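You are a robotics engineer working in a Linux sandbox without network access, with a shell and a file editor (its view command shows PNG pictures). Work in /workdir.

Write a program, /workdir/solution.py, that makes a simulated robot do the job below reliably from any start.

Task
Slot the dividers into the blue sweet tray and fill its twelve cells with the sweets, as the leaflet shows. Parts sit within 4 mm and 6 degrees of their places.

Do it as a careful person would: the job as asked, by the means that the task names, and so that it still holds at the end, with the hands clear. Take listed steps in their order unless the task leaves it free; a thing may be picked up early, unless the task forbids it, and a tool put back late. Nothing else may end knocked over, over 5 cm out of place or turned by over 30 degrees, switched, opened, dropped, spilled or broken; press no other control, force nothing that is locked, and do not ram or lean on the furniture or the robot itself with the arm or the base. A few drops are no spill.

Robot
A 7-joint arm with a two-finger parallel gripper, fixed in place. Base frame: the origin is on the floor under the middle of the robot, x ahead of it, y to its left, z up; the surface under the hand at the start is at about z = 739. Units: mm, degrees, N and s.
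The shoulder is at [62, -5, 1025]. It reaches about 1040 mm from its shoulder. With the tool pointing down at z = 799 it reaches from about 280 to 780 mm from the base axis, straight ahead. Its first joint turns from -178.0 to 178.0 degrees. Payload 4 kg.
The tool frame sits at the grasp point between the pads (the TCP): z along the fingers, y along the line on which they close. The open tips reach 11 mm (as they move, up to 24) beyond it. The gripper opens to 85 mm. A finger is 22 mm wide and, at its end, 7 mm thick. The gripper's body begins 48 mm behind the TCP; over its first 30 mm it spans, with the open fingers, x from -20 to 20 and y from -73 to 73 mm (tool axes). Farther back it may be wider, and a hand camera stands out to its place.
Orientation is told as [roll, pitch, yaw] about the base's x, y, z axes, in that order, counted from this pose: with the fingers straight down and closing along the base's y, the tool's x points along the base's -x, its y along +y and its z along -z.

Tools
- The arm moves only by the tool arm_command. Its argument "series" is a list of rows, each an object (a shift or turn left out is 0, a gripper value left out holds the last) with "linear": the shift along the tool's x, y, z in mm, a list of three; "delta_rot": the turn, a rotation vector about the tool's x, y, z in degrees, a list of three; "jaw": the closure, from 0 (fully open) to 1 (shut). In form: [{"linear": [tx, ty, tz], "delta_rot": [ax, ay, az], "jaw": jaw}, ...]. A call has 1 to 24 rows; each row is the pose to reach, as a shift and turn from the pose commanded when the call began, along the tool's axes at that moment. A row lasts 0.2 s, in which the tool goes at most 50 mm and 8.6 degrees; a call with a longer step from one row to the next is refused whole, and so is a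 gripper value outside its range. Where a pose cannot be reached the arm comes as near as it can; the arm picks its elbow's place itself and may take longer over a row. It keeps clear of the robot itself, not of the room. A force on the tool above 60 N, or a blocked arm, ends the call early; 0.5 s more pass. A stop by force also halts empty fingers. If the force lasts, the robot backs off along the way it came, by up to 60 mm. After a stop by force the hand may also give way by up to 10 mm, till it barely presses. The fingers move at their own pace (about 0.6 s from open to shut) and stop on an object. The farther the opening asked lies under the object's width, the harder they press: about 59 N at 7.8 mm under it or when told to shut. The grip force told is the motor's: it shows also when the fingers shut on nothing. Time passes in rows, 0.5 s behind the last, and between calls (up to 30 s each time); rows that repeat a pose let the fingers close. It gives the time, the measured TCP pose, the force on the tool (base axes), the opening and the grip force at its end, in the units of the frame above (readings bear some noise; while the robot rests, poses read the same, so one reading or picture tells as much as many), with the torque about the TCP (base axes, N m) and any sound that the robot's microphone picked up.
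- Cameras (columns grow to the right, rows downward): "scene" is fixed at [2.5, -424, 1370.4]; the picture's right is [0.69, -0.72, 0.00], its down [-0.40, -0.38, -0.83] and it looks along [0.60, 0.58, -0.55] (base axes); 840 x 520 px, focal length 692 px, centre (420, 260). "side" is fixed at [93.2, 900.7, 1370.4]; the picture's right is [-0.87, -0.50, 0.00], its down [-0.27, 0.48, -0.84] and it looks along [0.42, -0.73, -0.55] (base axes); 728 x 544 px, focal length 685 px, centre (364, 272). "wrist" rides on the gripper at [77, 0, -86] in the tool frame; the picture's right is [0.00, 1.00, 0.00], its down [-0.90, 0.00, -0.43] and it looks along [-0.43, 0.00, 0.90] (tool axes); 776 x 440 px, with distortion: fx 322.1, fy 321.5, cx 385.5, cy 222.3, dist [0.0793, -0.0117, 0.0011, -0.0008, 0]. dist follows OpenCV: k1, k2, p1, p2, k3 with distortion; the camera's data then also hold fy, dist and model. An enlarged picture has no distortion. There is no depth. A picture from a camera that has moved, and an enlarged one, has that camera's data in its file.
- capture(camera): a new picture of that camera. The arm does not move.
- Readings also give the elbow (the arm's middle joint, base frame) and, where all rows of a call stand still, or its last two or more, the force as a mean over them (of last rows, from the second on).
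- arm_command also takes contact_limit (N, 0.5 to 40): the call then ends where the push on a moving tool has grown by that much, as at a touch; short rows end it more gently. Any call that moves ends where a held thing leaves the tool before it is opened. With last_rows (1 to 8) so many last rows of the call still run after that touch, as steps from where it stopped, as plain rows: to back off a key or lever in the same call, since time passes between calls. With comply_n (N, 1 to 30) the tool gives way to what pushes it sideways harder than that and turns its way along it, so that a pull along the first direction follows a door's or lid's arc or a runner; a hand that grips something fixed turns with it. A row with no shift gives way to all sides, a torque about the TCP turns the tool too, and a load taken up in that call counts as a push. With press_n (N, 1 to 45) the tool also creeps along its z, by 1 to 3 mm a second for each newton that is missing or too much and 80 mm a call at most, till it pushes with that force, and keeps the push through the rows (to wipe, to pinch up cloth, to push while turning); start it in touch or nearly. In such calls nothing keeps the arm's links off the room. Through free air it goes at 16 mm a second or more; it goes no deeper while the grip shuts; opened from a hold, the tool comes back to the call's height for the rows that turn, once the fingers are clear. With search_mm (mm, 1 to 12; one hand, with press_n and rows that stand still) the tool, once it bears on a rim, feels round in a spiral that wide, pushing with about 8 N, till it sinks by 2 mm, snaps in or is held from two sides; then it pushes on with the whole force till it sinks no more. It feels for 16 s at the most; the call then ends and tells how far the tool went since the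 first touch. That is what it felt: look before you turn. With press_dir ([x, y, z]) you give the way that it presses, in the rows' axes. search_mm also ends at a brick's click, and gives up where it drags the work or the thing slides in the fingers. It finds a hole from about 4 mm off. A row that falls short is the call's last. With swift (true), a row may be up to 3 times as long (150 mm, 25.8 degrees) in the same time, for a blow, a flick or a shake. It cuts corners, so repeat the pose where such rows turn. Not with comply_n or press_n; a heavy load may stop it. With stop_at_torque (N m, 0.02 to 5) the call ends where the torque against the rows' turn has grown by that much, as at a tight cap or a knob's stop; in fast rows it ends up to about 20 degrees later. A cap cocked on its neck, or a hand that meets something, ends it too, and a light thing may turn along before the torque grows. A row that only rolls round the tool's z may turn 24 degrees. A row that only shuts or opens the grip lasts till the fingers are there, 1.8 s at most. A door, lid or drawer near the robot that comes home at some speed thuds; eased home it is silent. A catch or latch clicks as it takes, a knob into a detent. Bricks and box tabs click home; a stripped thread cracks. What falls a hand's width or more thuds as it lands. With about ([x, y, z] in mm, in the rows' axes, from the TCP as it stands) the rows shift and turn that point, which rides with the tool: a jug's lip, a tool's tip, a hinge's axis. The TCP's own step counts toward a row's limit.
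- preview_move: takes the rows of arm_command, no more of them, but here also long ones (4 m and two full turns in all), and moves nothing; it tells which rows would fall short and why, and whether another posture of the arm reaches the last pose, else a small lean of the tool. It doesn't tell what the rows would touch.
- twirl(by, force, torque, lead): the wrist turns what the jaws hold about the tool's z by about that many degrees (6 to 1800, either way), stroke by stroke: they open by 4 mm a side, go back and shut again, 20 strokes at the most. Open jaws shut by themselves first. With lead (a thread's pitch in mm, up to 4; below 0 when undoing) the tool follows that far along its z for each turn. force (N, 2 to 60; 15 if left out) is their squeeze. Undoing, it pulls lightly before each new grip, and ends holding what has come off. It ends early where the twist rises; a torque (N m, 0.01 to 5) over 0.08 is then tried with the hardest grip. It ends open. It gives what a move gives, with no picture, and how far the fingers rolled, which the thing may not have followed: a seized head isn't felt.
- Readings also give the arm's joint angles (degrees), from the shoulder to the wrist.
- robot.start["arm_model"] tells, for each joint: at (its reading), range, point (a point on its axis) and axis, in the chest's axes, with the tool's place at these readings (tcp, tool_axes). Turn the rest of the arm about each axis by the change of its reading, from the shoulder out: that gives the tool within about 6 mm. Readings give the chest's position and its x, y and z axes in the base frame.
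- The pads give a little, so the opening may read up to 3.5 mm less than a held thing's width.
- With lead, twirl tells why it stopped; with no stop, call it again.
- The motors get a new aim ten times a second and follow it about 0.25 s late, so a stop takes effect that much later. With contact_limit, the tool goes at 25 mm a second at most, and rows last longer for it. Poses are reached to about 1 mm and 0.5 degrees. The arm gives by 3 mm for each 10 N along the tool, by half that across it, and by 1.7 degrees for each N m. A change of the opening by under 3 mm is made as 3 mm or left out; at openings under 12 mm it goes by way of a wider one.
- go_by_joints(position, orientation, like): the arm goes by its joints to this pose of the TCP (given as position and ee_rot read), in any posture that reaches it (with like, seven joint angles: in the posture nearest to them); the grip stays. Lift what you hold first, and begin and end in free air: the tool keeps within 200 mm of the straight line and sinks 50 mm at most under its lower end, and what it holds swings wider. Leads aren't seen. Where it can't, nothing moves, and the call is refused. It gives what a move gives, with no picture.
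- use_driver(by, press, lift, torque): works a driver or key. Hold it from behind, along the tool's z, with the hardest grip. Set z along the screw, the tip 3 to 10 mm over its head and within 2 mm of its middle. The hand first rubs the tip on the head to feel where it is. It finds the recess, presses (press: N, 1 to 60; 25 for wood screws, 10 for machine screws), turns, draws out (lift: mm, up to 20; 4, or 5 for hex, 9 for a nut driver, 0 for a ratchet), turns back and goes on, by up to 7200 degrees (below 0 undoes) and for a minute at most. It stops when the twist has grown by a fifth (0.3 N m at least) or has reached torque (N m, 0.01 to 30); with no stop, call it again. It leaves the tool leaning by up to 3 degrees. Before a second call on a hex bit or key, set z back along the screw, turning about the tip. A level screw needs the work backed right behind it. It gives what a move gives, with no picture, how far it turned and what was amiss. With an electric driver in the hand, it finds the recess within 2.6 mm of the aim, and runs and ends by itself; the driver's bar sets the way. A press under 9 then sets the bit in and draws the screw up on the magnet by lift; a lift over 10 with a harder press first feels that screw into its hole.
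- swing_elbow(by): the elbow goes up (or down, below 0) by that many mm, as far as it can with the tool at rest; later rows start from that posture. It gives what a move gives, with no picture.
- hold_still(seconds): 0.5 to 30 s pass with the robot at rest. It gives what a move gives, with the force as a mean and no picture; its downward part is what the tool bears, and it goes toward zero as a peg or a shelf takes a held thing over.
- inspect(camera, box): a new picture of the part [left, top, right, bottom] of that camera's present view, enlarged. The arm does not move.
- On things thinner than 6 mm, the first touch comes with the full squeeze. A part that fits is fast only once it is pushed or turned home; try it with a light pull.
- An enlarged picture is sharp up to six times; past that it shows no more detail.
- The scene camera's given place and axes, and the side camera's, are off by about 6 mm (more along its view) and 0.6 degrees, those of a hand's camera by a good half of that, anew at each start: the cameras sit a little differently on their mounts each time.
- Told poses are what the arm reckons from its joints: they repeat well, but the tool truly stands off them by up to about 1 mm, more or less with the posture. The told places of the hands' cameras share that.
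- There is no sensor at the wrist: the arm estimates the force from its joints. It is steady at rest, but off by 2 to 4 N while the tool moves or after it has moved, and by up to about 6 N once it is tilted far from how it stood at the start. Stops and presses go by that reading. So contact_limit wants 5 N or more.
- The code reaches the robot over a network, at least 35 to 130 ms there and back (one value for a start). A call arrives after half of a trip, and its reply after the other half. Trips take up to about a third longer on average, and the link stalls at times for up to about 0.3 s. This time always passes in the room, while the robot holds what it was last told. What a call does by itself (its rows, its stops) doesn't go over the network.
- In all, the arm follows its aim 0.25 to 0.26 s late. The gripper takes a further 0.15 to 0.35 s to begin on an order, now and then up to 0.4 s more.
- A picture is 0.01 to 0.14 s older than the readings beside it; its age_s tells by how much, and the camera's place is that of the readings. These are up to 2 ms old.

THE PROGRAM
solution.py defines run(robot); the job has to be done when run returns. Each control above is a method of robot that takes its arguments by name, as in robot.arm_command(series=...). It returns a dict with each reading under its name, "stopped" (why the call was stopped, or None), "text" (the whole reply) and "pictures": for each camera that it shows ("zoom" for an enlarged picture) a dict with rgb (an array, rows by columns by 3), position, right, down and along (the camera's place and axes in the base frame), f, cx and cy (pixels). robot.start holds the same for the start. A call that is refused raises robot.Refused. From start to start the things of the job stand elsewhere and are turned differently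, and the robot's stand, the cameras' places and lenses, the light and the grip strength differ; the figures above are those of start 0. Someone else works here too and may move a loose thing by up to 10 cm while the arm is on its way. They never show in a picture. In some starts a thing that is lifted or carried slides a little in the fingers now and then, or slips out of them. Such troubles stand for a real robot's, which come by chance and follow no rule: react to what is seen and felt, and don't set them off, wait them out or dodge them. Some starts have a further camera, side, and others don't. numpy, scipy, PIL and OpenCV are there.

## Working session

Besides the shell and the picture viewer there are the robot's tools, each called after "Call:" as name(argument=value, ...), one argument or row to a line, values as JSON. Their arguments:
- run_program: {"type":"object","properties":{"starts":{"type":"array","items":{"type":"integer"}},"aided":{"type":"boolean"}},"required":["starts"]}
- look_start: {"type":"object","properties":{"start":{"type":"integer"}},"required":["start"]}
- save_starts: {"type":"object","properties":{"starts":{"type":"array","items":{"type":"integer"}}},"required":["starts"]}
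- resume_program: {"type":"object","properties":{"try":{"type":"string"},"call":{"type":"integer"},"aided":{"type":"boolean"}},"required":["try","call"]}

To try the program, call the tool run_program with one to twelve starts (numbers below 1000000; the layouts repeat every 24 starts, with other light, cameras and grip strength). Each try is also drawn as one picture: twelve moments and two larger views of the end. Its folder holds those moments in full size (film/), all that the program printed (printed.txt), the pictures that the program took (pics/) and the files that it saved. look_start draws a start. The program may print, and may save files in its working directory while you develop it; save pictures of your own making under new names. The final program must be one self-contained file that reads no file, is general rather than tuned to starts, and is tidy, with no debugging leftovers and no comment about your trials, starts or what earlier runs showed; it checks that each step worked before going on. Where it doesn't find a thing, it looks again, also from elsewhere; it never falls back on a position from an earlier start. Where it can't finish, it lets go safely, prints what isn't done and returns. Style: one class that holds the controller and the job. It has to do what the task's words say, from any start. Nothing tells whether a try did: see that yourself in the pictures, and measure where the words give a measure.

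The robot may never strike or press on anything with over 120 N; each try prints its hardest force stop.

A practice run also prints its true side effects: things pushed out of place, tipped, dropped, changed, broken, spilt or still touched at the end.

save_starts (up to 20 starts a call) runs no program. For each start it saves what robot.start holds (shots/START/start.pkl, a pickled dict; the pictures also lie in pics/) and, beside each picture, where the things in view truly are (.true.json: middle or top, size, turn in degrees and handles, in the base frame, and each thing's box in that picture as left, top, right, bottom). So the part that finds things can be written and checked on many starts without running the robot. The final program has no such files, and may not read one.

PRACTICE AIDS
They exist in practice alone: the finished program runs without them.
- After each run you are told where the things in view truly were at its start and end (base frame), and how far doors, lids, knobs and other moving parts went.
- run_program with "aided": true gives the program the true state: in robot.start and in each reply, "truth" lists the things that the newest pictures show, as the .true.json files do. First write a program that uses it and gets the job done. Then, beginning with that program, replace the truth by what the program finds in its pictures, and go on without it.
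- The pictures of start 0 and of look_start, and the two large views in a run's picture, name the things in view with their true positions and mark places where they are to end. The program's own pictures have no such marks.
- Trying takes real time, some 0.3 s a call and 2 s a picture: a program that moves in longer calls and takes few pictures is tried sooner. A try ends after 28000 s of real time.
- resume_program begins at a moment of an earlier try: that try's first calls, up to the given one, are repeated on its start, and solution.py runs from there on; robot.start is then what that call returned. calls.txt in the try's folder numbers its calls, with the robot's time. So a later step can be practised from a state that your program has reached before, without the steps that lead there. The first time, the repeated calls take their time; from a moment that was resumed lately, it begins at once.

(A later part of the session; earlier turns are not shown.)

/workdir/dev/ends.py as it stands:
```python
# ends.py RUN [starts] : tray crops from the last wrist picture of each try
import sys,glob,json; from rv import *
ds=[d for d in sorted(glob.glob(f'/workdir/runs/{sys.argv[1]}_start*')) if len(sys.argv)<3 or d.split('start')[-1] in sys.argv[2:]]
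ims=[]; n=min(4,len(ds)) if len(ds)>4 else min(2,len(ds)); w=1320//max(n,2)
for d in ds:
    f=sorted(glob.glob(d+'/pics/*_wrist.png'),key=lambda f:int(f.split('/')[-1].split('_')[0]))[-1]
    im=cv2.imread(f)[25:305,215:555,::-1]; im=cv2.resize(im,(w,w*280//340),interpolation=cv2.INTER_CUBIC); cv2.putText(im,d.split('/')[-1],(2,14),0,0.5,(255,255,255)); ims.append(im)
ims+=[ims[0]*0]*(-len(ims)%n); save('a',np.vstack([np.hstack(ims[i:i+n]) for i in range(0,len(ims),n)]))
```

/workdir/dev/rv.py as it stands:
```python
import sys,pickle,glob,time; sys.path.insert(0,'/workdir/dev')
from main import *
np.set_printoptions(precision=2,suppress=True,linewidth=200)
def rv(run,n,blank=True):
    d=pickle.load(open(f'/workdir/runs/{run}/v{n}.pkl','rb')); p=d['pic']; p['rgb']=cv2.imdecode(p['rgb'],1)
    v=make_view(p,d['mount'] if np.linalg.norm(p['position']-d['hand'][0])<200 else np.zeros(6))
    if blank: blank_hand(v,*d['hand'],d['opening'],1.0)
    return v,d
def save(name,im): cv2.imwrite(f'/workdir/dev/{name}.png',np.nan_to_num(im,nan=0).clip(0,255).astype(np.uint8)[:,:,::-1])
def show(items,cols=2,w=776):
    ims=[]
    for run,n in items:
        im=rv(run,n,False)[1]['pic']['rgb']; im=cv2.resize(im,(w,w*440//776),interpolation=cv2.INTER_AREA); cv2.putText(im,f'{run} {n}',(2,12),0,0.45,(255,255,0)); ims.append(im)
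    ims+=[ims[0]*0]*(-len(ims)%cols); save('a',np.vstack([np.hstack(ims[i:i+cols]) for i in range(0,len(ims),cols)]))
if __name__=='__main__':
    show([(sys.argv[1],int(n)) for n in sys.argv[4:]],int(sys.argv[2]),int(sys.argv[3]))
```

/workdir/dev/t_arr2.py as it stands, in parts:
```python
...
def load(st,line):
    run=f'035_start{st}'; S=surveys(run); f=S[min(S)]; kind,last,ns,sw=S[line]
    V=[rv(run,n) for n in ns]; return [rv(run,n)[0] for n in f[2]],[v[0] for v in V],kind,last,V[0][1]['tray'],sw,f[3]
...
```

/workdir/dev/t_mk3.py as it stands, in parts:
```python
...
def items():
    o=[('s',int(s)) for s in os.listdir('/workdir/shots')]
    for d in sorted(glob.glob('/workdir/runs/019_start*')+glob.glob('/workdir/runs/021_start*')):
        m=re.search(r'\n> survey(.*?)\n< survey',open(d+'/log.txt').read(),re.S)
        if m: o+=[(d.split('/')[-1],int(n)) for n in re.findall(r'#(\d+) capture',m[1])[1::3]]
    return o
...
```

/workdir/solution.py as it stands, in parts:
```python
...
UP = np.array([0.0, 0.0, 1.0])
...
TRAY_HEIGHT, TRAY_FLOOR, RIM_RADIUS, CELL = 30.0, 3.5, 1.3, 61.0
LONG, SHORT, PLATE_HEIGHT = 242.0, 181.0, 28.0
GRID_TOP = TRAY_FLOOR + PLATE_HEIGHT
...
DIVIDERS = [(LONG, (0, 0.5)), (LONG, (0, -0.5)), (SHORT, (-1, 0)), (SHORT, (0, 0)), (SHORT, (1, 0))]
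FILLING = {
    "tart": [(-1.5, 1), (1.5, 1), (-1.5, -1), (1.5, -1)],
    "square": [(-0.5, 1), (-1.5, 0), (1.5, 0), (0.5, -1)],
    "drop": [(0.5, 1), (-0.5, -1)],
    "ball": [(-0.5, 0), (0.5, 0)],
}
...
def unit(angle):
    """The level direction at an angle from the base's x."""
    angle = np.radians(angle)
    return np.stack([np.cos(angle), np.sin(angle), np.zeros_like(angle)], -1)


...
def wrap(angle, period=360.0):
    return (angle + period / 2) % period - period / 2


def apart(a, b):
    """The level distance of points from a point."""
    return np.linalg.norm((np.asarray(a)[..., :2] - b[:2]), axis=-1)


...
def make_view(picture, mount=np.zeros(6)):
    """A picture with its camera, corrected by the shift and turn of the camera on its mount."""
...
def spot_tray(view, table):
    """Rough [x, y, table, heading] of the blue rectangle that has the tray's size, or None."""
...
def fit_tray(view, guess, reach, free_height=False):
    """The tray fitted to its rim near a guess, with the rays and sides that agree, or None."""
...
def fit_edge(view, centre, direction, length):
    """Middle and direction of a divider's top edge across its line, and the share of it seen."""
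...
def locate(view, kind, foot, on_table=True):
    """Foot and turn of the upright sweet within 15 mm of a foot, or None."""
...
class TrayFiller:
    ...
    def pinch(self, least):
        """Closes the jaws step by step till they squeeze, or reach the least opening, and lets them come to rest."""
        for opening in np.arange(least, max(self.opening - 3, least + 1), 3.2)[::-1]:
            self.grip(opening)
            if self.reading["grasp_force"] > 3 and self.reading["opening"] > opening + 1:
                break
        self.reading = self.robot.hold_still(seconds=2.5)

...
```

View /workdir/dev/a.png

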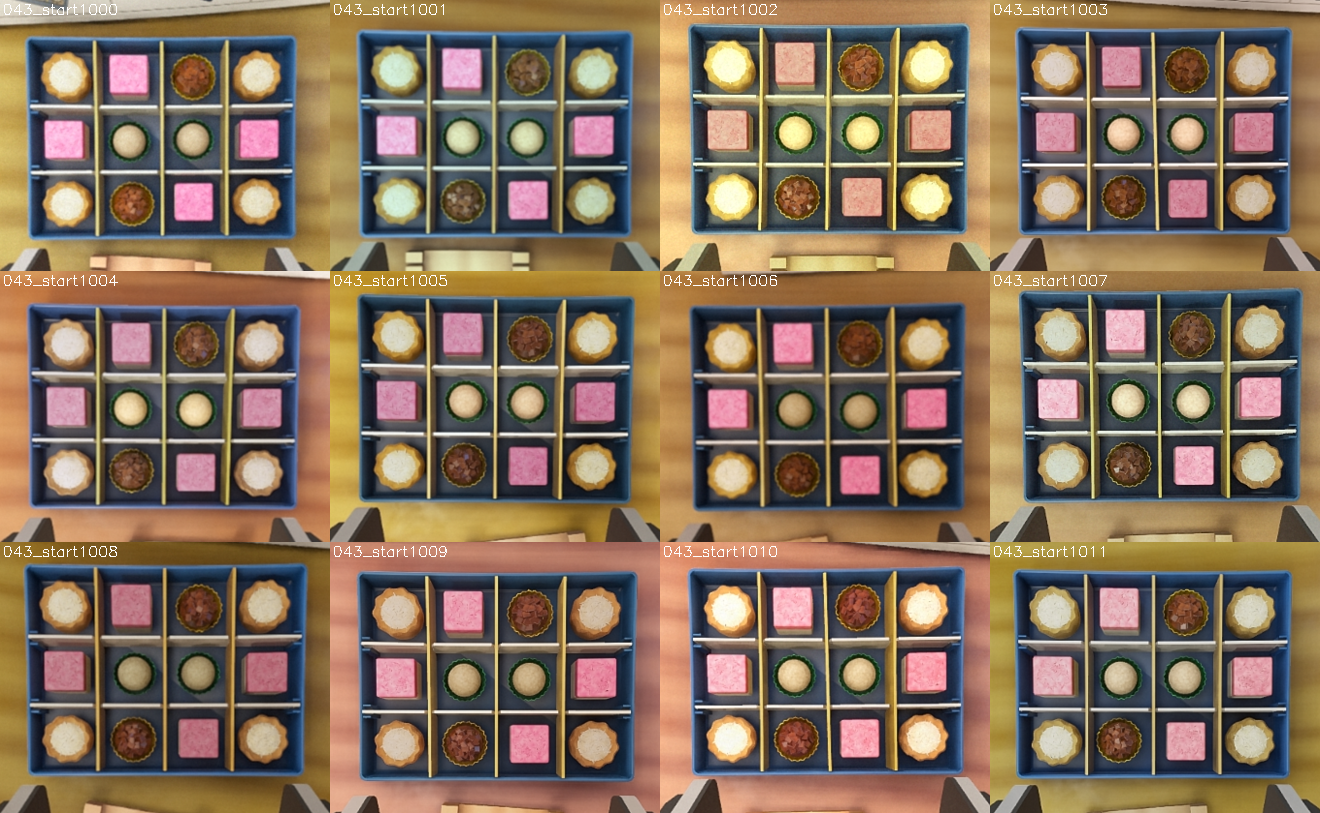

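```bash
cd /workdir/dev; export OMP_NUM_THREADS=1; cat > meas.py <<'E'
# meas.py RUN : worst offsets measured in the last wrist picture of each try; also counts surveys (extra ones = setbacks)
from rv import *
import json
for d in sorted(glob.glob(f'/workdir/runs/{sys.argv[1]}_start*')):
    fs=sorted(glob.glob(d+'/pics/*_wrist.png'),key=lambda f:int(f.split('/')[-1].split('_')[0])); f=fs[-1]
    p={k:(np.array(x) if isinstance(x,list) else x) for k,x in json.load(open(f[:-3]+'json')).items()}; p['rgb']=cv2.imread(f)[...,::-1]
    v=make_view(p); tr=spot_tray(v,v['eye'][2]-320); tr=fit_tray(v,tr,14,True)[0]
    at=lambda c,h: tr[:3]+CELL*c[0]*unit(tr[3]-90)+CELL*c[1]*unit(tr[3])+h*UP
    o={}; tw=0
    for k,cells in FILLING.items():
        ms=[(locate(v,k,at(c,3.5),False),c) for c in cells]
        o[k]=max(round(float(apart(m[0],at(c,0))),1) if m else 99 for m,c in ms)
        if k=='square': tw=max(abs(wrap(m[1]-tr[3],90)) for m,c in ms if m)
    e=[(fit_edge(v,at(c,GRID_TOP),tr[3]+90*(L==LONG),L),c,L) for L,c in DIVIDERS]
    print(d[-4:],o,'turn %.1f'%tw,'dividers %.1f mm %.1f deg'%(max(apart(x[0],at(c,0)) for x,c,L in e),max(abs(wrap(x[1]-tr[3],90)) for x,c,L in e)),len(fs))
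E
python3 meas.py 043
cat > tru.py <<'E'
import sys,numpy as np
# each line: tray x y yaw, then x y of the 5 dividers and the 10 listed sweets
for l in sys.stdin:
    n,*a=l.split(); a=np.array(a,float); p=a[3:].reshape(-1,2)-a[:2]; t=np.radians(a[2]); q=p@np.array([[np.cos(t),-np.sin(t)],[np.sin(t),np.cos(t)]])/61
    g=np.r_[np.c_[[0,0],np.sign(q[:2,1])/2],np.c_[q[2:5,0].round(),[0,0,0]],np.c_[np.floor(q[5:,0])+.5,q[5:,1].round()]]
    e=np.linalg.norm(q-g,axis=1)*61; print(n,'dividers %.1f sweets %.1f'%(e[:5].max(),e[5:].max()),end=' | ')
E
python3 tru.py <<'E'
1000 671 -37 -103 641 -30 700 -44 657 -96 671 -37 684 22 632 65 618 5 691 52 751 38 606 -53 678 -6 665 -67 737 -21 592 -113 650 -126
1001 602 388 -78 572 382 631 395 615 330 602 388 589 448 523 464 535 405 582 477 642 492 550 345 595 419 608 358 655 432 562 286 621 299
1002 753 86 -94 722 89 783 84 748 26 753 86 757 148 821 173 694 121 816 112 699 182 760 178 755 118 750 54 746 -6 807 -9 690 60
1003 431 571 1 432 541 430 601 370 569 431 571 493 572 341 508 403 510 399 631 338 630 340 569 401 571 462 572 523 573 521 633 463 510
1004 739 155 -102 710 161 769 148 726 95 739 155 752 215 698 257 688 198 805 172 818 231 759 244 747 186 733 125 674 137 780 53 721 65
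1005 618 167 -89 587 167 648 168 618 107 618 168 617 228 555 258 557 197 679 199 678 260 616 258 619 196 618 137 558 136 558 75 618 75
1006 607 312 -43 587 290 628 335 563 354 607 313 652 271 498 330 544 288 540 376 581 418 626 378 585 334 629 291 674 250 632 206 587 247
1007 686 30 -103 656 38 716 24 672 -29 687 32 700 91 648 134 634 74 707 121 766 106 620 15 693 60 678 1 753 47 606 -44 666 -57
1008 655 214 -83 625 211 686 218 663 154 656 214 648 275 583 297 719 191 645 305 705 313 711 252 652 243 660 183 599 176 605 116 666 123
1009 714 207 -96 683 210 744 204 707 147 714 207 719 268 662 304 773 170 777 231 784 292 723 298 712 176 717 237 706 116 644 122 651 182
1010 730 40 -94 699 41 760 38 726 -21 730 39 734 100 796 127 671 73 736 132 675 135 792 67 732 71 728 9 725 -52 785 -55 667 13
1011 724 55 -103 694 62 754 49 711 -4 724 55 738 115 804 131 673 101 792 71 685 158 745 145 731 86 718 26 703 -34 644 -21 659 39
E
```

```text
1000 {'tart': 1.1, 'square': 1.6, 'drop': 1.1, 'ball': 1.5} turn 0.3 dividers 0.7 mm 0.3 deg 125
1001 {'tart': 1.6, 'square': 1.6, 'drop': 1.4, 'ball': 0.7} turn 0.6 dividers 1.4 mm 0.5 deg 142
1002 {'tart': 0.8, 'square': 1.7, 'drop': 0.7, 'ball': 1.6} turn 0.5 dividers 1.3 mm 0.8 deg 111
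1003 {'tart': 1.0, 'square': 1.1, 'drop': 1.1, 'ball': 1.4} turn 0.5 dividers 1.3 mm 1.2 deg 112
1004 {'tart': 0.9, 'square': 1.8, 'drop': 2.7, 'ball': 2.0} turn 1.1 dividers 1.5 mm 1.1 deg 128
1005 {'tart': 0.8, 'square': 1.4, 'drop': 1.8, 'ball': 2.5} turn 0.5 dividers 0.9 mm 0.5 deg 132
1006 {'tart': 1.5, 'square': 1.9, 'drop': 2.9, 'ball': 1.1} turn 0.5 dividers 1.3 mm 0.9 deg 126
1007 {'tart': 1.7, 'square': 1.8, 'drop': 1.3, 'ball': 1.4} turn 0.3 dividers 1.7 mm 0.1 deg 179
1008 {'tart': 1.0, 'square': 1.3, 'drop': 0.8, 'ball': 1.3} turn 0.5 dividers 1.2 mm 0.1 deg 110
1009 {'tart': 0.8, 'square': 0.8, 'drop': 2.0, 'ball': 0.9} turn 0.7 dividers 1.1 mm 0.7 deg 112
1010 {'tart': 0.7, 'square': 1.3, 'drop': 3.3, 'ball': 1.0} turn 0.5 dividers 1.8 mm 1.1 deg 112
1011 {'tart': 0.8, 'square': 1.6, 'drop': 2.5, 'ball': 0.7} turn 0.5 dividers 1.0 mm 0.1 deg 112
1000 dividers 0.8 sweets 1.5 | 1001 dividers 1.7 sweets 1.9 | 1002 dividers 1.2 sweets 1.8 | 1003 dividers 1.0 sweets 1.5 | 1004 dividers 0.9 sweets 2.4 | 1005 dividers 1.5 sweets 2.1 | 1006 dividers 1.0 sweets 1.6 | 1007 dividers 2.2 sweets 2.2 | 1008 dividers 1.0 sweets 1.5 | 1009 dividers 1.4 sweets 1.6 | 1010 dividers 1.3 sweets 1.7 | 1011 dividers 0.9 sweets 3.0 | 
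```

```bash
cd /workdir/dev; export OMP_NUM_THREADS=1; cat > t_nd.py <<'E'
import glob,re,numpy as np,collections
first=collections.defaultdict(list); err=collections.defaultdict(list); seqs=collections.defaultdict(list)
for f in sorted(glob.glob('/workdir/runs/0[34][0129]_start*/log.txt')):
    if f.split('/')[3][:3] not in ('039','040','041','042'): continue
    cur=None
    for l in open(f):
        if '> settle' in l: kind=l.split()[2]; cur=[]
        elif cur is not None and '< misplacement' in l:
            x=[float(a) for a in re.findall(r'-?\d+\.?\d*',l)]; cur.append(round(x[0]*4,1))
            if 'TRUE' in l and len(x)>7: err[kind].append(np.subtract(x[1:3],x[5:7]))
        elif '< settle' in l:
            if cur: first[kind].append(cur[0])
            if len(cur)>1 or (cur and 'False' in l): seqs[kind].append(cur+(['F'] if 'False' in l else []))
            cur=None
for k in first: print(k,len(first[k]),np.percentile(first[k],[50,75,90,95,99]).round(1),'err',np.mean(err[k],0).round(2),np.std(err[k],0).round(2),np.percentile(np.linalg.norm(err[k],axis=1),[50,90,99]).round(1),seqs[k])
E
python3 t_nd.py
```

```text
tart 197 [0.5 0.8 1.  1.4 5.8] err [-0.05 -0.03] [0.57 0.61] [0.7 1.3 1.6] [[11.2, 1.2], [4.8, 1.5], [5.6, 3.1, 0.3], [4.7, 2.9, 1.6], [10.8, 0.8]]
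square 194 [0.6 0.9 1.2 1.8 4.2] err [ 0.05 -0.06] [0.59 0.6 ] [0.7 1.1 1.7] [[3.0, 0.9], [3.8, 0.8], [13.8, 0.9], [9.1, 0.5]]
drop 96 [1.  1.5 2.  2.2 2.5] err [0.06 0.01] [0.59 0.46] [0.6 1.1 1.6] []
ball 94 [0.8 1.2 1.7 1.9 2.4] err [-0.03  0.08] [0.5  0.49] [0.6 1.1 1.5] []
```

Call:
run_program(
  starts=[1012,1013,1014,1015,1016,1017,1018,1019,1020,1021,1022,1023],
)

```text
start 1012: the program ran to its end; ended at 619 s after 426 calls; force stops 0; side effects: none; picture: runs/044_start1012/film.png
truly, at the start (base frame, mm): blue sweet tray middle [654.0, 291.0, 749.0], turned -62.0 degrees; long divider middle [500.0, 222.0, 753.0], turned -56.0 degrees; long divider middle [524.0, 238.0, 753.0], turned -56.0 degrees; short divider middle [427.0, 173.0, 753.0], turned -56.0 degrees; short divider middle [452.0, 190.0, 753.0], turned -56.0 degrees; short divider middle [476.0, 206.0, 753.0], turned -56.0 degrees; coconut tart middle [383.0, 497.0, 745.0], turned -155.0 degrees; coconut drop middle [559.0, 559.0, 748.0], turned 78.0 degrees; pink coconut square middle [579.0, 458.0, 748.0], turned -64.0 degrees; coconut tart middle [453.0, 539.0, 745.0], turned -12.0 degrees; pink coconut square middle [360.0, 366.0, 748.0], turned -93.0 degrees; tamarind ball middle [410.0, 422.0, 749.0], turned 114.0 degrees; tamarind ball middle [504.0, 64.0, 749.0], turned -79.0 degrees; pink coconut square middle [785.0, 113.0, 748.0], turned -154.0 degrees; coconut tart middle [861.0, 255.0, 745.0], turned 66.0 degrees; pink coconut square middle [669.0, 7.0, 748.0], turned 104.0 degrees
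truly, at the end (base frame, mm): blue sweet tray middle [655.0, 292.0, 749.0], turned -62.0 degrees; long divider middle [629.0, 277.0, 752.0], turned -62.0 degrees; long divider middle [683.0, 305.0, 752.0], turned -62.0 degrees; short divider middle [627.0, 346.0, 752.0], turned 28.0 degrees; short divider middle [655.0, 292.0, 752.0], turned 28.0 degrees; short divider middle [684.0, 237.0, 752.0], turned 27.0 degrees; coconut tart middle [644.0, 183.0, 749.0], turned -142.0 degrees; coconut drop middle [587.0, 291.0, 752.0], turned 105.0 degrees; pink coconut square middle [694.0, 347.0, 752.0], turned -63.0 degrees; coconut tart middle [558.0, 344.0, 749.0], turned 0.0 degrees; pink coconut square middle [612.0, 373.0, 752.0], turned -152.0 degrees; tamarind ball middle [641.0, 319.0, 753.0], turned 142.0 degrees; tamarind ball middle [669.0, 265.0, 753.0], turned -112.0 degrees; pink coconut square middle [698.0, 211.0, 752.0], turned -153.0 degrees; coconut tart middle [667.0, 402.0, 749.0], turned 109.0 degrees; pink coconut square middle [615.0, 236.0, 752.0], turned 118.0 degrees
The tray is filled.

start 1013: the program ran to its end; ended at 624 s after 425 calls; force stops 0; side effects: none; picture: runs/044_start1013/film.png
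truly, at the start (base frame, mm): blue sweet tray middle [668.0, 124.0, 753.0], turned -86.0 degrees; long divider middle [493.0, 101.0, 757.0], turned -84.0 degrees; long divider middle [522.0, 104.0, 757.0], turned -84.0 degrees; short divider middle [407.0, 93.0, 757.0], turned -84.0 degrees; short divider middle [436.0, 96.0, 757.0], turned -84.0 degrees; short divider middle [464.0, 98.0, 757.0], turned -84.0 degrees; coconut tart middle [544.0, 377.0, 749.0], turned -132.0 degrees; coconut drop middle [467.0, 261.0, 752.0], turned -82.0 degrees; pink coconut square middle [395.0, 296.0, 752.0], turned -35.0 degrees; coconut tart middle [710.0, 321.0, 749.0], turned -143.0 degrees; pink coconut square middle [474.0, 420.0, 752.0], turned 112.0 degrees; tamarind ball middle [708.0, 445.0, 753.0], turned -117.0 degrees; tamarind ball middle [452.0, -180.0, 753.0], turned -84.0 degrees; pink coconut square middle [723.0, -151.0, 752.0], turned 136.0 degrees; coconut tart middle [485.0, -98.0, 749.0], turned -117.0 degrees; pink coconut square middle [753.0, -64.0, 752.0], turned -105.0 degrees
truly, at the end (base frame, mm): blue sweet tray middle [670.0, 126.0, 753.0], turned -86.0 degrees; long divider middle [640.0, 124.0, 756.0], turned -86.0 degrees; long divider middle [700.0, 128.0, 756.0], turned -86.0 degrees; short divider middle [674.0, 65.0, 756.0], turned -176.0 degrees; short divider middle [670.0, 126.0, 756.0], turned -175.0 degrees; short divider middle [666.0, 187.0, 756.0], turned -176.0 degrees; coconut tart middle [602.0, 213.0, 753.0], turned -128.0 degrees; coconut drop middle [607.0, 153.0, 756.0], turned -62.0 degrees; pink coconut square middle [612.0, 91.0, 756.0], turned -86.0 degrees; coconut tart middle [724.0, 222.0, 753.0], turned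 -123.0 degrees; pink coconut square middle [664.0, 218.0, 756.0], turned 94.0 degrees; tamarind ball middle [667.0, 158.0, 757.0], turned -100.0 degrees; tamarind ball middle [672.0, 95.0, 757.0], turned -93.0 degrees; pink coconut square middle [676.0, 35.0, 756.0], turned -176.0 degrees; coconut tart middle [616.0, 31.0, 753.0], turned -144.0 degrees; pink coconut square middle [729.0, 161.0, 756.0], turned -86.0 degrees
The tray is filled.

start 1014: the program ran to its end; ended at 624 s after 433 calls; force stops 0; side effects: none; picture: runs/044_start1014/film.png
truly, at the start (base frame, mm): blue sweet tray middle [690.0, 26.0, 748.0], turned -100.0 degrees; long divider middle [541.0, 84.0, 752.0], turned -100.0 degrees; long divider middle [569.0, 79.0, 752.0], turned -100.0 degrees; short divider middle [455.0, 100.0, 752.0], turned -100.0 degrees; short divider middle [483.0, 94.0, 752.0], turned -100.0 degrees; short divider middle [512.0, 89.0, 752.0], turned -100.0 degrees; coconut tart middle [523.0, 403.0, 744.0], turned 97.0 degrees; coconut drop middle [713.0, 257.0, 747.0], turned 131.0 degrees; pink coconut square middle [830.0, 168.0, 747.0], turned -170.0 degrees; coconut tart middle [613.0, 258.0, 744.0], turned 39.0 degrees; pink coconut square middle [595.0, 340.0, 747.0], turned 165.0 degrees; tamarind ball middle [502.0, 278.0, 748.0], turned -149.0 degrees; tamarind ball middle [802.0, -244.0, 748.0], turned 75.0 degrees; pink coconut square middle [414.0, -131.0, 747.0], turned 84.0 degrees; coconut tart middle [640.0, -173.0, 744.0], turned -115.0 degrees; pink coconut square middle [561.0, -137.0, 747.0], turned -105.0 degrees
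truly, at the end (base frame, mm): blue sweet tray middle [690.0, 27.0, 748.0], turned -100.0 degrees; long divider middle [660.0, 33.0, 751.0], turned -100.0 degrees; long divider middle [720.0, 22.0, 751.0], turned -100.0 degrees; short divider middle [679.0, -33.0, 751.0], turned 169.0 degrees; short divider middle [690.0, 27.0, 751.0], turned 170.0 degrees; short divider middle [700.0, 87.0, 751.0], turned 170.0 degrees; coconut tart middle [612.0, -52.0, 748.0], turned 82.0 degrees; coconut drop middle [745.0, -13.0, 751.0], turned 152.0 degrees; pink coconut square middle [756.0, 48.0, 751.0], turned 170.0 degrees; coconut tart middle [766.0, 104.0, 748.0], turned 57.0 degrees; pink coconut square middle [705.0, 117.0, 751.0], turned 170.0 degrees; tamarind ball middle [694.0, 58.0, 752.0], turned -146.0 degrees; tamarind ball middle [684.0, -3.0, 752.0], turned 125.0 degrees; pink coconut square middle [625.0, 8.0, 751.0], turned 80.0 degrees; coconut tart middle [735.0, -71.0, 748.0], turned -161.0 degrees; pink coconut square middle [674.0, -63.0, 751.0], turned -100.0 degrees
The tray is filled.

start 1015: the program ran to its end; ended at 754 s after 515 calls; force stops 0; side effects: none; picture: runs/044_start1015/film.png
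truly, at the start (base frame, mm): blue sweet tray middle [689.0, 327.0, 753.0], turned -80.0 degrees; long divider middle [526.0, 297.0, 757.0], turned -68.0 degrees; long divider middle [553.0, 308.0, 757.0], turned -68.0 degrees; short divider middle [445.0, 265.0, 757.0], turned -68.0 degrees; short divider middle [472.0, 276.0, 757.0], turned -68.0 degrees; short divider middle [499.0, 286.0, 757.0], turned -68.0 degrees; coconut tart middle [451.0, 540.0, 749.0], turned -59.0 degrees; coconut drop middle [564.0, 509.0, 752.0], turned 48.0 degrees; pink coconut square middle [428.0, 421.0, 752.0], turned -121.0 degrees; coconut tart middle [842.0, 544.0, 749.0], turned 42.0 degrees; pink coconut square middle [648.0, 589.0, 752.0], turned 26.0 degrees; tamarind ball middle [672.0, 528.0, 753.0], turned -66.0 degrees; tamarind ball middle [616.0, 77.0, 753.0], turned 112.0 degrees; pink coconut square middle [785.0, 159.0, 752.0], turned -88.0 degrees; coconut tart middle [531.0, 100.0, 749.0], turned 177.0 degrees; pink coconut square middle [732.0, 54.0, 752.0], turned -68.0 degrees
truly, at the end (base frame, mm): blue sweet tray middle [692.0, 329.0, 753.0], turned -80.0 degrees; long divider middle [661.0, 324.0, 756.0], turned -80.0 degrees; long divider middle [721.0, 335.0, 756.0], turned -80.0 degrees; short divider middle [702.0, 270.0, 757.0], turned -170.0 degrees; short divider middle [691.0, 330.0, 756.0], turned -170.0 degrees; short divider middle [681.0, 389.0, 756.0], turned -170.0 degrees; coconut tart middle [735.0, 430.0, 753.0], turned -64.0 degrees; coconut drop middle [626.0, 349.0, 756.0], turned 57.0 degrees; pink coconut square middle [637.0, 288.0, 756.0], turned -170.0 degrees; coconut tart middle [648.0, 228.0, 753.0], turned 18.0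 degrees; pink coconut square middle [675.0, 419.0, 756.0], turned 10.0 degrees; tamarind ball middle [687.0, 359.0, 757.0], turned -56.0 degrees; tamarind ball middle [698.0, 298.0, 757.0], turned 153.0 degrees; pink coconut square middle [747.0, 370.0, 756.0], turned -80.0 degrees; coconut tart middle [768.0, 250.0, 753.0], turned -143.0 degrees; pink coconut square middle [708.0, 239.0, 756.0], turned -80.0 degrees
The tray is filled.

start 1016: the program ran to its end; ended at 625 s after 411 calls; force stops 0; side effects: none; picture: runs/044_start1016/film.png
truly, at the start (base frame, mm): blue sweet tray middle [714.0, 24.0, 764.0], turned -102.0 degrees; long divider middle [548.0, 40.0, 768.0], turned -92.0 degrees; long divider middle [577.0, 39.0, 768.0], turned -92.0 degrees; short divider middle [461.0, 43.0, 768.0], turned -92.0 degrees; short divider middle [490.0, 42.0, 768.0], turned -92.0 degrees; short divider middle [519.0, 41.0, 768.0], turned -92.0 degrees; coconut tart middle [827.0, 251.0, 760.0], turned 96.0 degrees; coconut drop middle [472.0, 206.0, 763.0], turned 20.0 degrees; pink coconut square middle [739.0, 222.0, 763.0], turned -9.0 degrees; coconut tart middle [753.0, 296.0, 760.0], turned -7.0 degrees; pink coconut square middle [592.0, 210.0, 763.0], turned 179.0 degrees; tamarind ball middle [668.0, 225.0, 764.0], turned -113.0 degrees; tamarind ball middle [761.0, -164.0, 764.0], turned 77.0 degrees; pink coconut square middle [568.0, -140.0, 763.0], turned -7.0 degrees; coconut tart middle [548.0, -200.0, 760.0], turned 171.0 degrees; pink coconut square middle [822.0, -199.0, 763.0], turned 38.0 degrees
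truly, at the end (base frame, mm): blue sweet tray middle [712.0, 27.0, 764.0], turned -102.0 degrees; long divider middle [682.0, 34.0, 767.0], turned -102.0 degrees; long divider middle [742.0, 21.0, 767.0], turned -102.0 degrees; short divider middle [699.0, -32.0, 767.0], turned 167.0 degrees; short divider middle [711.0, 27.0, 767.0], turned 168.0 degrees; short divider middle [724.0, 87.0, 767.0], turned 168.0 degrees; coconut tart middle [791.0, 104.0, 764.0], turned 112.0 degrees; coconut drop middle [659.0, 70.0, 767.0], turned 24.0 degrees; pink coconut square middle [778.0, 44.0, 767.0], turned -12.0 degrees; coconut tart middle [671.0, 129.0, 764.0], turned -5.0 degrees; pink coconut square middle [732.0, 116.0, 767.0], turned 167.0 degrees; tamarind ball middle [719.0, 57.0, 768.0], turned -96.0 degrees; tamarind ball middle [706.0, -2.0, 768.0], turned 125.0 degrees; pink coconut square middle [693.0, -63.0, 767.0], turned -13.0 degrees; coconut tart middle [752.0, -76.0, 764.0], turned -171.0 degrees; pink coconut square middle [645.0, 11.0, 767.0], turned 78.0 degrees
The tray is filled.

start 1017: the program ran to its end; ended at 604 s after 394 calls; force stops 0; side effects: none; picture: runs/044_start1017/film.png
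truly, at the start (base frame, mm): blue sweet tray middle [655.0, 322.0, 759.0], turned -81.0 degrees; long divider middle [477.0, 325.0, 763.0], turned -78.0 degrees; long divider middle [505.0, 331.0, 763.0], turned -78.0 degrees; short divider middle [392.0, 306.0, 763.0], turned -78.0 degrees; short divider middle [420.0, 312.0, 763.0], turned -78.0 degrees; short divider middle [449.0, 318.0, 763.0], turned -78.0 degrees; coconut tart middle [697.0, 514.0, 755.0], turned 152.0 degrees; coconut drop middle [501.0, 539.0, 758.0], turned -24.0 degrees; pink coconut square middle [429.0, 521.0, 758.0], turned -165.0 degrees; coconut tart middle [669.0, 587.0, 755.0], turned 111.0 degrees; pink coconut square middle [371.0, 486.0, 758.0], turned 105.0 degrees; tamarind ball middle [566.0, 478.0, 759.0], turned 113.0 degrees; tamarind ball middle [461.0, 10.0, 759.0], turned -122.0 degrees; pink coconut square middle [785.0, 75.0, 758.0], turned 155.0 degrees; coconut tart middle [566.0, 107.0, 755.0], turned 115.0 degrees; pink coconut square middle [609.0, 39.0, 758.0], turned -57.0 degrees
truly, at the end (base frame, mm): blue sweet tray middle [655.0, 325.0, 759.0], turned -81.0 degrees; long divider middle [625.0, 320.0, 762.0], turned -81.0 degrees; long divider middle [685.0, 330.0, 762.0], turned -81.0 degrees; short divider middle [665.0, 265.0, 762.0], turned -171.0 degrees; short divider middle [655.0, 325.0, 762.0], turned -171.0 degrees; short divider middle [645.0, 385.0, 762.0], turned -171.0 degrees; coconut tart middle [702.0, 424.0, 759.0], turned 159.0 degrees; coconut drop middle [590.0, 346.0, 762.0], turned -15.0 degrees; pink coconut square middle [641.0, 416.0, 762.0], turned -170.0 degrees; coconut tart middle [581.0, 405.0, 759.0], turned 120.0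 degrees; pink coconut square middle [600.0, 285.0, 762.0], turned 99.0 degrees; tamarind ball middle [651.0, 355.0, 763.0], turned 88.0 degrees; tamarind ball middle [661.0, 294.0, 763.0], turned -68.0 degrees; pink coconut square middle [711.0, 365.0, 762.0], turned -170.0 degrees; coconut tart middle [610.0, 225.0, 759.0], turned 156.0 degrees; pink coconut square middle [671.0, 235.0, 762.0], turned -81.0 degrees
The tray is filled.

start 1018: the program ran to its end; ended at 573 s after 391 calls; force stops 0; side effects: none; picture: runs/044_start1018/film.png
truly, at the start (base frame, mm): blue sweet tray middle [609.0, 359.0, 761.0], turned -86.0 degrees; long divider middle [440.0, 374.0, 765.0], turned -87.0 degrees; long divider middle [469.0, 376.0, 765.0], turned -87.0 degrees; short divider middle [353.0, 369.0, 765.0], turned -87.0 degrees; short divider middle [382.0, 371.0, 765.0], turned -87.0 degrees; short divider middle [411.0, 372.0, 765.0], turned -87.0 degrees; coconut tart middle [535.0, 633.0, 757.0], turned 3.0 degrees; coconut drop middle [427.0, 549.0, 760.0], turned 64.0 degrees; pink coconut square middle [579.0, 534.0, 760.0], turned -49.0 degrees; coconut tart middle [687.0, 548.0, 757.0], turned -93.0 degrees; pink coconut square middle [390.0, 631.0, 760.0], turned 37.0 degrees; tamarind ball middle [340.0, 548.0, 761.0], turned 161.0 degrees; tamarind ball middle [549.0, 72.0, 761.0], turned 124.0 degrees; pink coconut square middle [384.0, 207.0, 760.0], turned -152.0 degrees; coconut tart middle [480.0, 46.0, 757.0], turned -83.0 degrees; pink coconut square middle [636.0, 81.0, 760.0], turned -44.0 degrees
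truly, at the end (base frame, mm): blue sweet tray middle [611.0, 360.0, 761.0], turned -86.0 degrees; long divider middle [580.0, 358.0, 764.0], turned -86.0 degrees; long divider middle [641.0, 363.0, 764.0], turned -86.0 degrees; short divider middle [615.0, 300.0, 764.0], turned -176.0 degrees; short divider middle [610.0, 360.0, 764.0], turned -176.0 degrees; short divider middle [606.0, 421.0, 764.0], turned -176.0 degrees; coconut tart middle [543.0, 447.0, 761.0], turned -8.0 degrees; coconut drop middle [547.0, 387.0, 764.0], turned 52.0 degrees; pink coconut square middle [670.0, 395.0, 764.0], turned -86.0 degrees; coconut tart middle [664.0, 456.0, 761.0], turned -88.0 degrees; pink coconut square middle [604.0, 452.0, 764.0], turned 4.0 degrees; tamarind ball middle [609.0, 391.0, 765.0], turned 152.0 degrees; tamarind ball middle [613.0, 329.0, 765.0], turned 157.0 degrees; pink coconut square middle [552.0, 325.0, 764.0], turned -176.0 degrees; coconut tart middle [679.0, 273.0, 761.0], turned -33.0 degrees; pink coconut square middle [617.0, 269.0, 764.0], turned -86.0 degrees
The tray is filled.

start 1019: the program ran to its end; ended at 599 s after 387 calls; force stops 0; side effects: none; picture: runs/044_start1019/film.png
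truly, at the start (base frame, mm): blue sweet tray middle [495.0, 429.0, 761.0], turned -51.0 degrees; long divider middle [373.0, 302.0, 765.0], turned -49.0 degrees; long divider middle [395.0, 321.0, 765.0], turned -49.0 degrees; short divider middle [307.0, 245.0, 765.0], turned -49.0 degrees; short divider middle [329.0, 264.0, 765.0], turned -49.0 degrees; short divider middle [351.0, 283.0, 765.0], turned -49.0 degrees; coconut tart middle [368.0, 554.0, 757.0], turned -177.0 degrees; coconut drop middle [172.0, 535.0, 760.0], turned 151.0 degrees; pink coconut square middle [352.0, 707.0, 760.0], turned 51.0 degrees; coconut tart middle [422.0, 647.0, 757.0], turned 22.0 degrees; pink coconut square middle [252.0, 549.0, 760.0], turned -56.0 degrees; tamarind ball middle [269.0, 459.0, 761.0], turned 93.0 degrees; tamarind ball middle [540.0, 47.0, 761.0], turned 167.0 degrees; pink coconut square middle [439.0, 141.0, 760.0], turned -124.0 degrees; coconut tart middle [649.0, 200.0, 757.0], turned -142.0 degrees; pink coconut square middle [609.0, 280.0, 760.0], turned 52.0 degrees
truly, at the end (base frame, mm): blue sweet tray middle [488.0, 425.0, 761.0], turned -50.0 degrees; long divider middle [465.0, 405.0, 764.0], turned -50.0 degrees; long divider middle [511.0, 444.0, 764.0], turned -50.0 degrees; short divider middle [527.0, 378.0, 764.0], turned -140.0 degrees; short divider middle [489.0, 424.0, 764.0], turned -140.0 degrees; short divider middle [449.0, 472.0, 764.0], turned -140.0 degrees; coconut tart middle [477.0, 535.0, 761.0], turned -167.0 degrees; coconut drop middle [421.0, 410.0, 764.0], turned 145.0 degrees; pink coconut square middle [462.0, 362.0, 764.0], turned 40.0 degrees; coconut tart middle [383.0, 456.0, 761.0], turned 46.0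 degrees; pink coconut square middle [430.0, 496.0, 764.0], turned -50.0 degrees; tamarind ball middle [467.0, 448.0, 765.0], turned 117.0 degrees; tamarind ball middle [508.0, 401.0, 765.0], turned 162.0 degrees; pink coconut square middle [547.0, 355.0, 764.0], turned -140.0 degrees; coconut tart middle [500.0, 316.0, 761.0], turned -163.0 degrees; pink coconut square middle [516.0, 487.0, 764.0], turned 40.0 degrees
The tray is filled.

start 1020: the program ran to its end; ended at 730 s after 487 calls; force stops 0; side effects: none; picture: runs/044_start1020/film.png
truly, at the start (base frame, mm): blue sweet tray middle [655.0, 106.0, 763.0], turned -92.0 degrees; long divider middle [501.0, 113.0, 767.0], turned -93.0 degrees; long divider middle [530.0, 112.0, 767.0], turned -93.0 degrees; short divider middle [414.0, 117.0, 767.0], turned -93.0 degrees; short divider middle [443.0, 116.0, 767.0], turned -93.0 degrees; short divider middle [472.0, 114.0, 767.0], turned -93.0 degrees; coconut tart middle [822.0, 384.0, 759.0], turned -150.0 degrees; coconut drop middle [685.0, 317.0, 762.0], turned 64.0 degrees; pink coconut square middle [422.0, 336.0, 762.0], turned 95.0 degrees; coconut tart middle [794.0, 280.0, 759.0], turned 159.0 degrees; pink coconut square middle [522.0, 315.0, 762.0], turned 121.0 degrees; tamarind ball middle [594.0, 319.0, 763.0], turned -87.0 degrees; tamarind ball middle [410.0, -158.0, 763.0], turned -23.0 degrees; pink coconut square middle [624.0, -71.0, 762.0], turned 66.0 degrees; coconut tart middle [409.0, -69.0, 759.0], turned -151.0 degrees; pink coconut square middle [495.0, -225.0, 762.0], turned 89.0 degrees
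truly, at the end (base frame, mm): blue sweet tray middle [657.0, 106.0, 763.0], turned -92.0 degrees; long divider middle [626.0, 108.0, 766.0], turned -92.0 degrees; long divider middle [688.0, 105.0, 766.0], turned -92.0 degrees; short divider middle [655.0, 46.0, 766.0], turned 178.0 degrees; short divider middle [657.0, 107.0, 766.0], turned 178.0 degrees; short divider middle [659.0, 168.0, 766.0], turned 177.0 degrees; coconut tart middle [599.0, 200.0, 763.0], turned 133.0 degrees; coconut drop middle [717.0, 74.0, 766.0], turned 76.0 degrees; pink coconut square middle [595.0, 78.0, 766.0], turned 88.0 degrees; coconut tart middle [721.0, 196.0, 763.0], turned -174.0 degrees; pink coconut square middle [660.0, 198.0, 766.0], turned 88.0 degrees; tamarind ball middle [658.0, 137.0, 767.0], turned -74.0 degrees; tamarind ball middle [656.0, 76.0, 767.0], turned -42.0 degrees; pink coconut square middle [718.0, 135.0, 766.0], turned 88.0 degrees; coconut tart middle [593.0, 17.0, 763.0], turned 179.0 degrees; pink coconut square middle [654.0, 15.0, 766.0], turned 178.0 degrees
The tray is filled.

start 1021: the program ran to its end; ended at 603 s after 390 calls; force stops 0; side effects: none; picture: runs/044_start1021/film.png
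truly, at the start (base frame, mm): blue sweet tray middle [753.0, 132.0, 753.0], turned -101.0 degrees; long divider middle [574.0, 164.0, 757.0], turned -89.0 degrees; long divider middle [603.0, 165.0, 757.0], turned -89.0 degrees; short divider middle [487.0, 163.0, 757.0], turned -89.0 degrees; short divider middle [516.0, 163.0, 757.0], turned -89.0 degrees; short divider middle [545.0, 164.0, 757.0], turned -89.0 degrees; coconut tart middle [523.0, 375.0, 749.0], turned -5.0 degrees; coconut drop middle [786.0, 426.0, 752.0], turned -180.0 degrees; pink coconut square middle [623.0, 351.0, 752.0], turned -161.0 degrees; coconut tart middle [848.0, 338.0, 749.0], turned 18.0 degrees; pink coconut square middle [514.0, 460.0, 752.0], turned 87.0 degrees; tamarind ball middle [699.0, 412.0, 753.0], turned -62.0 degrees; tamarind ball middle [721.0, -172.0, 753.0], turned -92.0 degrees; pink coconut square middle [523.0, -172.0, 752.0], turned -68.0 degrees; coconut tart middle [478.0, 23.0, 749.0], turned -58.0 degrees; pink coconut square middle [799.0, -92.0, 752.0], turned -155.0 degrees
truly, at the end (base frame, mm): blue sweet tray middle [755.0, 134.0, 753.0], turned -101.0 degrees; long divider middle [725.0, 140.0, 756.0], turned -101.0 degrees; long divider middle [784.0, 128.0, 756.0], turned -101.0 degrees; short divider middle [743.0, 74.0, 756.0], turned 169.0 degrees; short divider middle [755.0, 134.0, 756.0], turned 169.0 degrees; short divider middle [767.0, 194.0, 756.0], turned 169.0 degrees; coconut tart middle [713.0, 234.0, 753.0], turned -15.0 degrees; coconut drop middle [702.0, 175.0, 756.0], turned -176.0 degrees; pink coconut square middle [773.0, 224.0, 756.0], turned 168.0 degrees; coconut tart middle [833.0, 212.0, 753.0], turned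 21.0 degrees; pink coconut square middle [689.0, 116.0, 756.0], turned -11.0 degrees; tamarind ball middle [761.0, 164.0, 757.0], turned -59.0 degrees; tamarind ball middle [749.0, 104.0, 757.0], turned -44.0 degrees; pink coconut square middle [737.0, 44.0, 756.0], turned -102.0 degrees; coconut tart middle [677.0, 56.0, 753.0], turned -24.0 degrees; pink coconut square middle [821.0, 152.0, 756.0], turned 169.0 degrees
The tray is filled.

start 1022: the program ran to its end; ended at 582 s after 393 calls; force stops 0; side effects: none; picture: runs/044_start1022/film.png
truly, at the start (base frame, mm): blue sweet tray middle [626.0, 393.0, 745.0], turned -74.0 degrees; long divider middle [435.0, 387.0, 749.0], turned -73.0 degrees; long divider middle [463.0, 395.0, 749.0], turned -73.0 degrees; short divider middle [352.0, 362.0, 749.0], turned -73.0 degrees; short divider middle [380.0, 370.0, 749.0], turned -73.0 degrees; short divider middle [408.0, 378.0, 749.0], turned -73.0 degrees; coconut tart middle [424.0, 635.0, 741.0], turned 43.0 degrees; coconut drop middle [354.0, 606.0, 744.0], turned -91.0 degrees; pink coconut square middle [411.0, 548.0, 744.0], turned 11.0 degrees; coconut tart middle [622.0, 678.0, 741.0], turned 86.0 degrees; pink coconut square middle [553.0, 577.0, 744.0], turned 48.0 degrees; tamarind ball middle [631.0, 761.0, 745.0], turned 102.0 degrees; tamarind ball middle [524.0, 213.0, 745.0], turned 29.0 degrees; pink coconut square middle [518.0, 118.0, 744.0], turned 170.0 degrees; coconut tart middle [431.0, 160.0, 741.0], turned -20.0 degrees; pink coconut square middle [544.0, 44.0, 744.0], turned 152.0 degrees
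truly, at the end (base frame, mm): blue sweet tray middle [628.0, 394.0, 745.0], turned -74.0 degrees; long divider middle [599.0, 386.0, 748.0], turned -74.0 degrees; long divider middle [657.0, 404.0, 748.0], turned -74.0 degrees; short divider middle [645.0, 337.0, 748.0], turned -164.0 degrees; short divider middle [628.0, 395.0, 748.0], turned -164.0 degrees; short divider middle [611.0, 453.0, 748.0], turned -163.0 degrees; coconut tart middle [543.0, 465.0, 745.0], turned 47.0 degrees; coconut drop middle [560.0, 407.0, 748.0], turned -94.0 degrees; pink coconut square middle [602.0, 482.0, 748.0], turned 16.0 degrees; coconut tart middle [661.0, 500.0, 745.0], turned 103.0 degrees; pink coconut square middle [677.0, 441.0, 748.0], turned 16.0 degrees; tamarind ball middle [636.0, 365.0, 749.0], turned 15.0 degrees; tamarind ball middle [619.0, 424.0, 749.0], turned 62.0 degrees; pink coconut square middle [654.0, 307.0, 748.0], turned -163.0 degrees; coconut tart middle [595.0, 290.0, 745.0], turned 12.0 degrees; pink coconut square middle [578.0, 348.0, 748.0], turned -164.0 degrees
The tray is filled.

start 1023: the program ran to its end; ended at 595 s after 395 calls; force stops 0; side effects: none; picture: runs/044_start1023/film.png
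truly, at the start (base frame, mm): blue sweet tray middle [603.0, 377.0, 747.0], turned -79.0 degrees; long divider middle [431.0, 286.0, 751.0], turned -71.0 degrees; long divider middle [458.0, 295.0, 751.0], turned -71.0 degrees; short divider middle [348.0, 258.0, 751.0], turned -71.0 degrees; short divider middle [376.0, 267.0, 751.0], turned -71.0 degrees; short divider middle [403.0, 276.0, 751.0], turned -71.0 degrees; coconut tart middle [324.0, 483.0, 743.0], turned -68.0 degrees; coconut drop middle [435.0, 521.0, 746.0], turned -126.0 degrees; pink coconut square middle [296.0, 559.0, 746.0], turned 148.0 degrees; coconut tart middle [568.0, 638.0, 743.0], turned -27.0 degrees; pink coconut square middle [624.0, 571.0, 746.0], turned 66.0 degrees; tamarind ball middle [498.0, 570.0, 747.0], turned -52.0 degrees; tamarind ball middle [506.0, -5.0, 747.0], turned -81.0 degrees; pink coconut square middle [522.0, 77.0, 746.0], turned -125.0 degrees; coconut tart middle [398.0, 112.0, 743.0], turned 44.0 degrees; pink coconut square middle [662.0, 114.0, 746.0], turned -18.0 degrees
truly, at the end (base frame, mm): blue sweet tray middle [606.0, 380.0, 747.0], turned -79.0 degrees; long divider middle [576.0, 374.0, 750.0], turned -79.0 degrees; long divider middle [636.0, 386.0, 750.0], turned -79.0 degrees; short divider middle [617.0, 320.0, 750.0], turned -169.0 degrees; short divider middle [606.0, 380.0, 750.0], turned -169.0 degrees; short divider middle [594.0, 440.0, 750.0], turned -169.0 degrees; coconut tart middle [528.0, 458.0, 747.0], turned -75.0 degrees; coconut drop middle [540.0, 398.0, 750.0], turned -126.0 degrees; pink coconut square middle [589.0, 470.0, 750.0], turned 101.0 degrees; coconut tart middle [648.0, 481.0, 747.0], turned -19.0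 degrees; pink coconut square middle [659.0, 422.0, 750.0], turned 11.0 degrees; tamarind ball middle [600.0, 410.0, 751.0], turned -45.0 degrees; tamarind ball middle [611.0, 350.0, 751.0], turned -20.0 degrees; pink coconut square middle [551.0, 339.0, 750.0], turned -79.0 degrees; coconut tart middle [563.0, 278.0, 747.0], turned 85.0 degrees; pink coconut square middle [624.0, 290.0, 750.0], turned 11.0 degrees
The tray is filled.
```

```bash
cd /workdir/dev; export OMP_NUM_THREADS=1; python3 meas.py 044; python3 ends.py 044; cp a.png b.png; cat > setb.py <<'E'
from rv import *
import json
ims=[]
for d in sorted(glob.glob('/workdir/runs/04[34]_start*')):
    C=[l.split() for l in open(d+'/calls.txt')]; holds=[int(c[0]) for c in C if c[3]=='hold_still']
    fs=sorted(glob.glob(d+'/pics/*_wrist.json'),key=lambda f:int(f.split('/')[-1].split('_')[0])); z=np.array([json.load(open(f))['position'][2] for f in fs]); z=z-z[-1]+320
    hi=z>335; S=[i for i in range(1,len(z)-6) if hi[i:i+6].all() and not hi[i-1]]
    print(d[-4:],'pinches',len(holds),'surveys at',S,end=' | ')
    for s in S[1:]:
        k=max(i for i in range(s) if z[i]<190)
        for i in (k-1,k):
            im=cv2.resize(cv2.imread(fs[i][:-4]+'png')[100:400,186:586,::-1],(200,150),interpolation=cv2.INTER_AREA); cv2.putText(im,f'{d[-4:]} {i} z{z[i]:.0f}',(2,12),0,0.45,(0,0,0)); ims.append(im)
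ims+=[ims[0]*0]*(-len(ims)%6); save('a',np.vstack([np.hstack(ims[i:i+6]) for i in range(0,len(ims),6)]))
E
python3 setb.py
```

```text
1012 {'tart': 0.7, 'square': 0.9, 'drop': 1.0, 'ball': 0.8} turn 0.3 dividers 1.3 mm 0.3 deg 129
1013 {'tart': 1.0, 'square': 1.1, 'drop': 1.4, 'ball': 1.9} turn 0.6 dividers 2.0 mm 0.6 deg 127
1014 {'tart': 2.7, 'square': 2.2, 'drop': 1.0, 'ball': 0.9} turn 0.3 dividers 1.5 mm 0.5 deg 131
1015 {'tart': 0.6, 'square': 1.1, 'drop': 1.4, 'ball': 1.0} turn 0.3 dividers 1.4 mm 0.3 deg 161
1016 {'tart': 1.0, 'square': 1.3, 'drop': 1.6, 'ball': 1.4} turn 0.4 dividers 1.5 mm 0.6 deg 122
1017 {'tart': 0.7, 'square': 1.6, 'drop': 1.1, 'ball': 1.3} turn 1.4 dividers 1.3 mm 0.3 deg 112
1018 {'tart': 0.9, 'square': 1.4, 'drop': 1.5, 'ball': 1.0} turn 0.6 dividers 0.8 mm 0.2 deg 110
1019 {'tart': 0.8, 'square': 1.2, 'drop': 1.8, 'ball': 1.1} turn 0.3 dividers 2.0 mm 0.7 deg 110
1020 {'tart': 0.6, 'square': 1.4, 'drop': 1.1, 'ball': 1.0} turn 0.5 dividers 1.3 mm 0.9 deg 149
1021 {'tart': 0.7, 'square': 1.0, 'drop': 0.9, 'ball': 0.6} turn 0.7 dividers 0.8 mm 0.3 deg 112
1022 {'tart': 1.2, 'square': 1.6, 'drop': 1.8, 'ball': 1.7} turn 0.4 dividers 1.6 mm 0.2 deg 113
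1023 {'tart': 0.6, 'square': 1.8, 'drop': 2.1, 'ball': 0.8} turn 0.4 dividers 0.9 mm 0.2 deg 111
1000 pinches 12 surveys at [22, 38] | 1001 pinches 13 surveys at [22, 69, 121] | 1002 pinches 12 surveys at [23] | 1003 pinches 12 surveys at [23] | 1004 pinches 13 surveys at [22, 83] | 1005 pinches 13 surveys at [22, 96] | 1006 pinches 13 surveys at [22, 75] | 1007 pinches 13 surveys at [22, 54, 84, 154] | 1008 pinches 12 surveys at [22] | 1009 pinches 12 surveys at [24] | 1010 pinches 12 surveys at [22] | 1011 pinches 12 surveys at [23] | 1012 pinches 12 surveys at [22, 86] | 1013 pinches 12 surveys at [22, 44] | 1014 pinches 12 surveys at [23, 39] | 1015 pinches 13 surveys at [22, 37, 70, 85] | 1016 pinches 12 surveys at [30] | 1017 pinches 12 surveys at [24] | 1018 pinches 12 surveys at [22] | 1019 pinches 12 surveys at [22] | 1020 pinches 14 surveys at [22, 82, 97] | 1021 pinches 12 surveys at [22] | 1022 pinches 12 surveys at [23] | 1023 pinches 12 surveys at [22] | 
```

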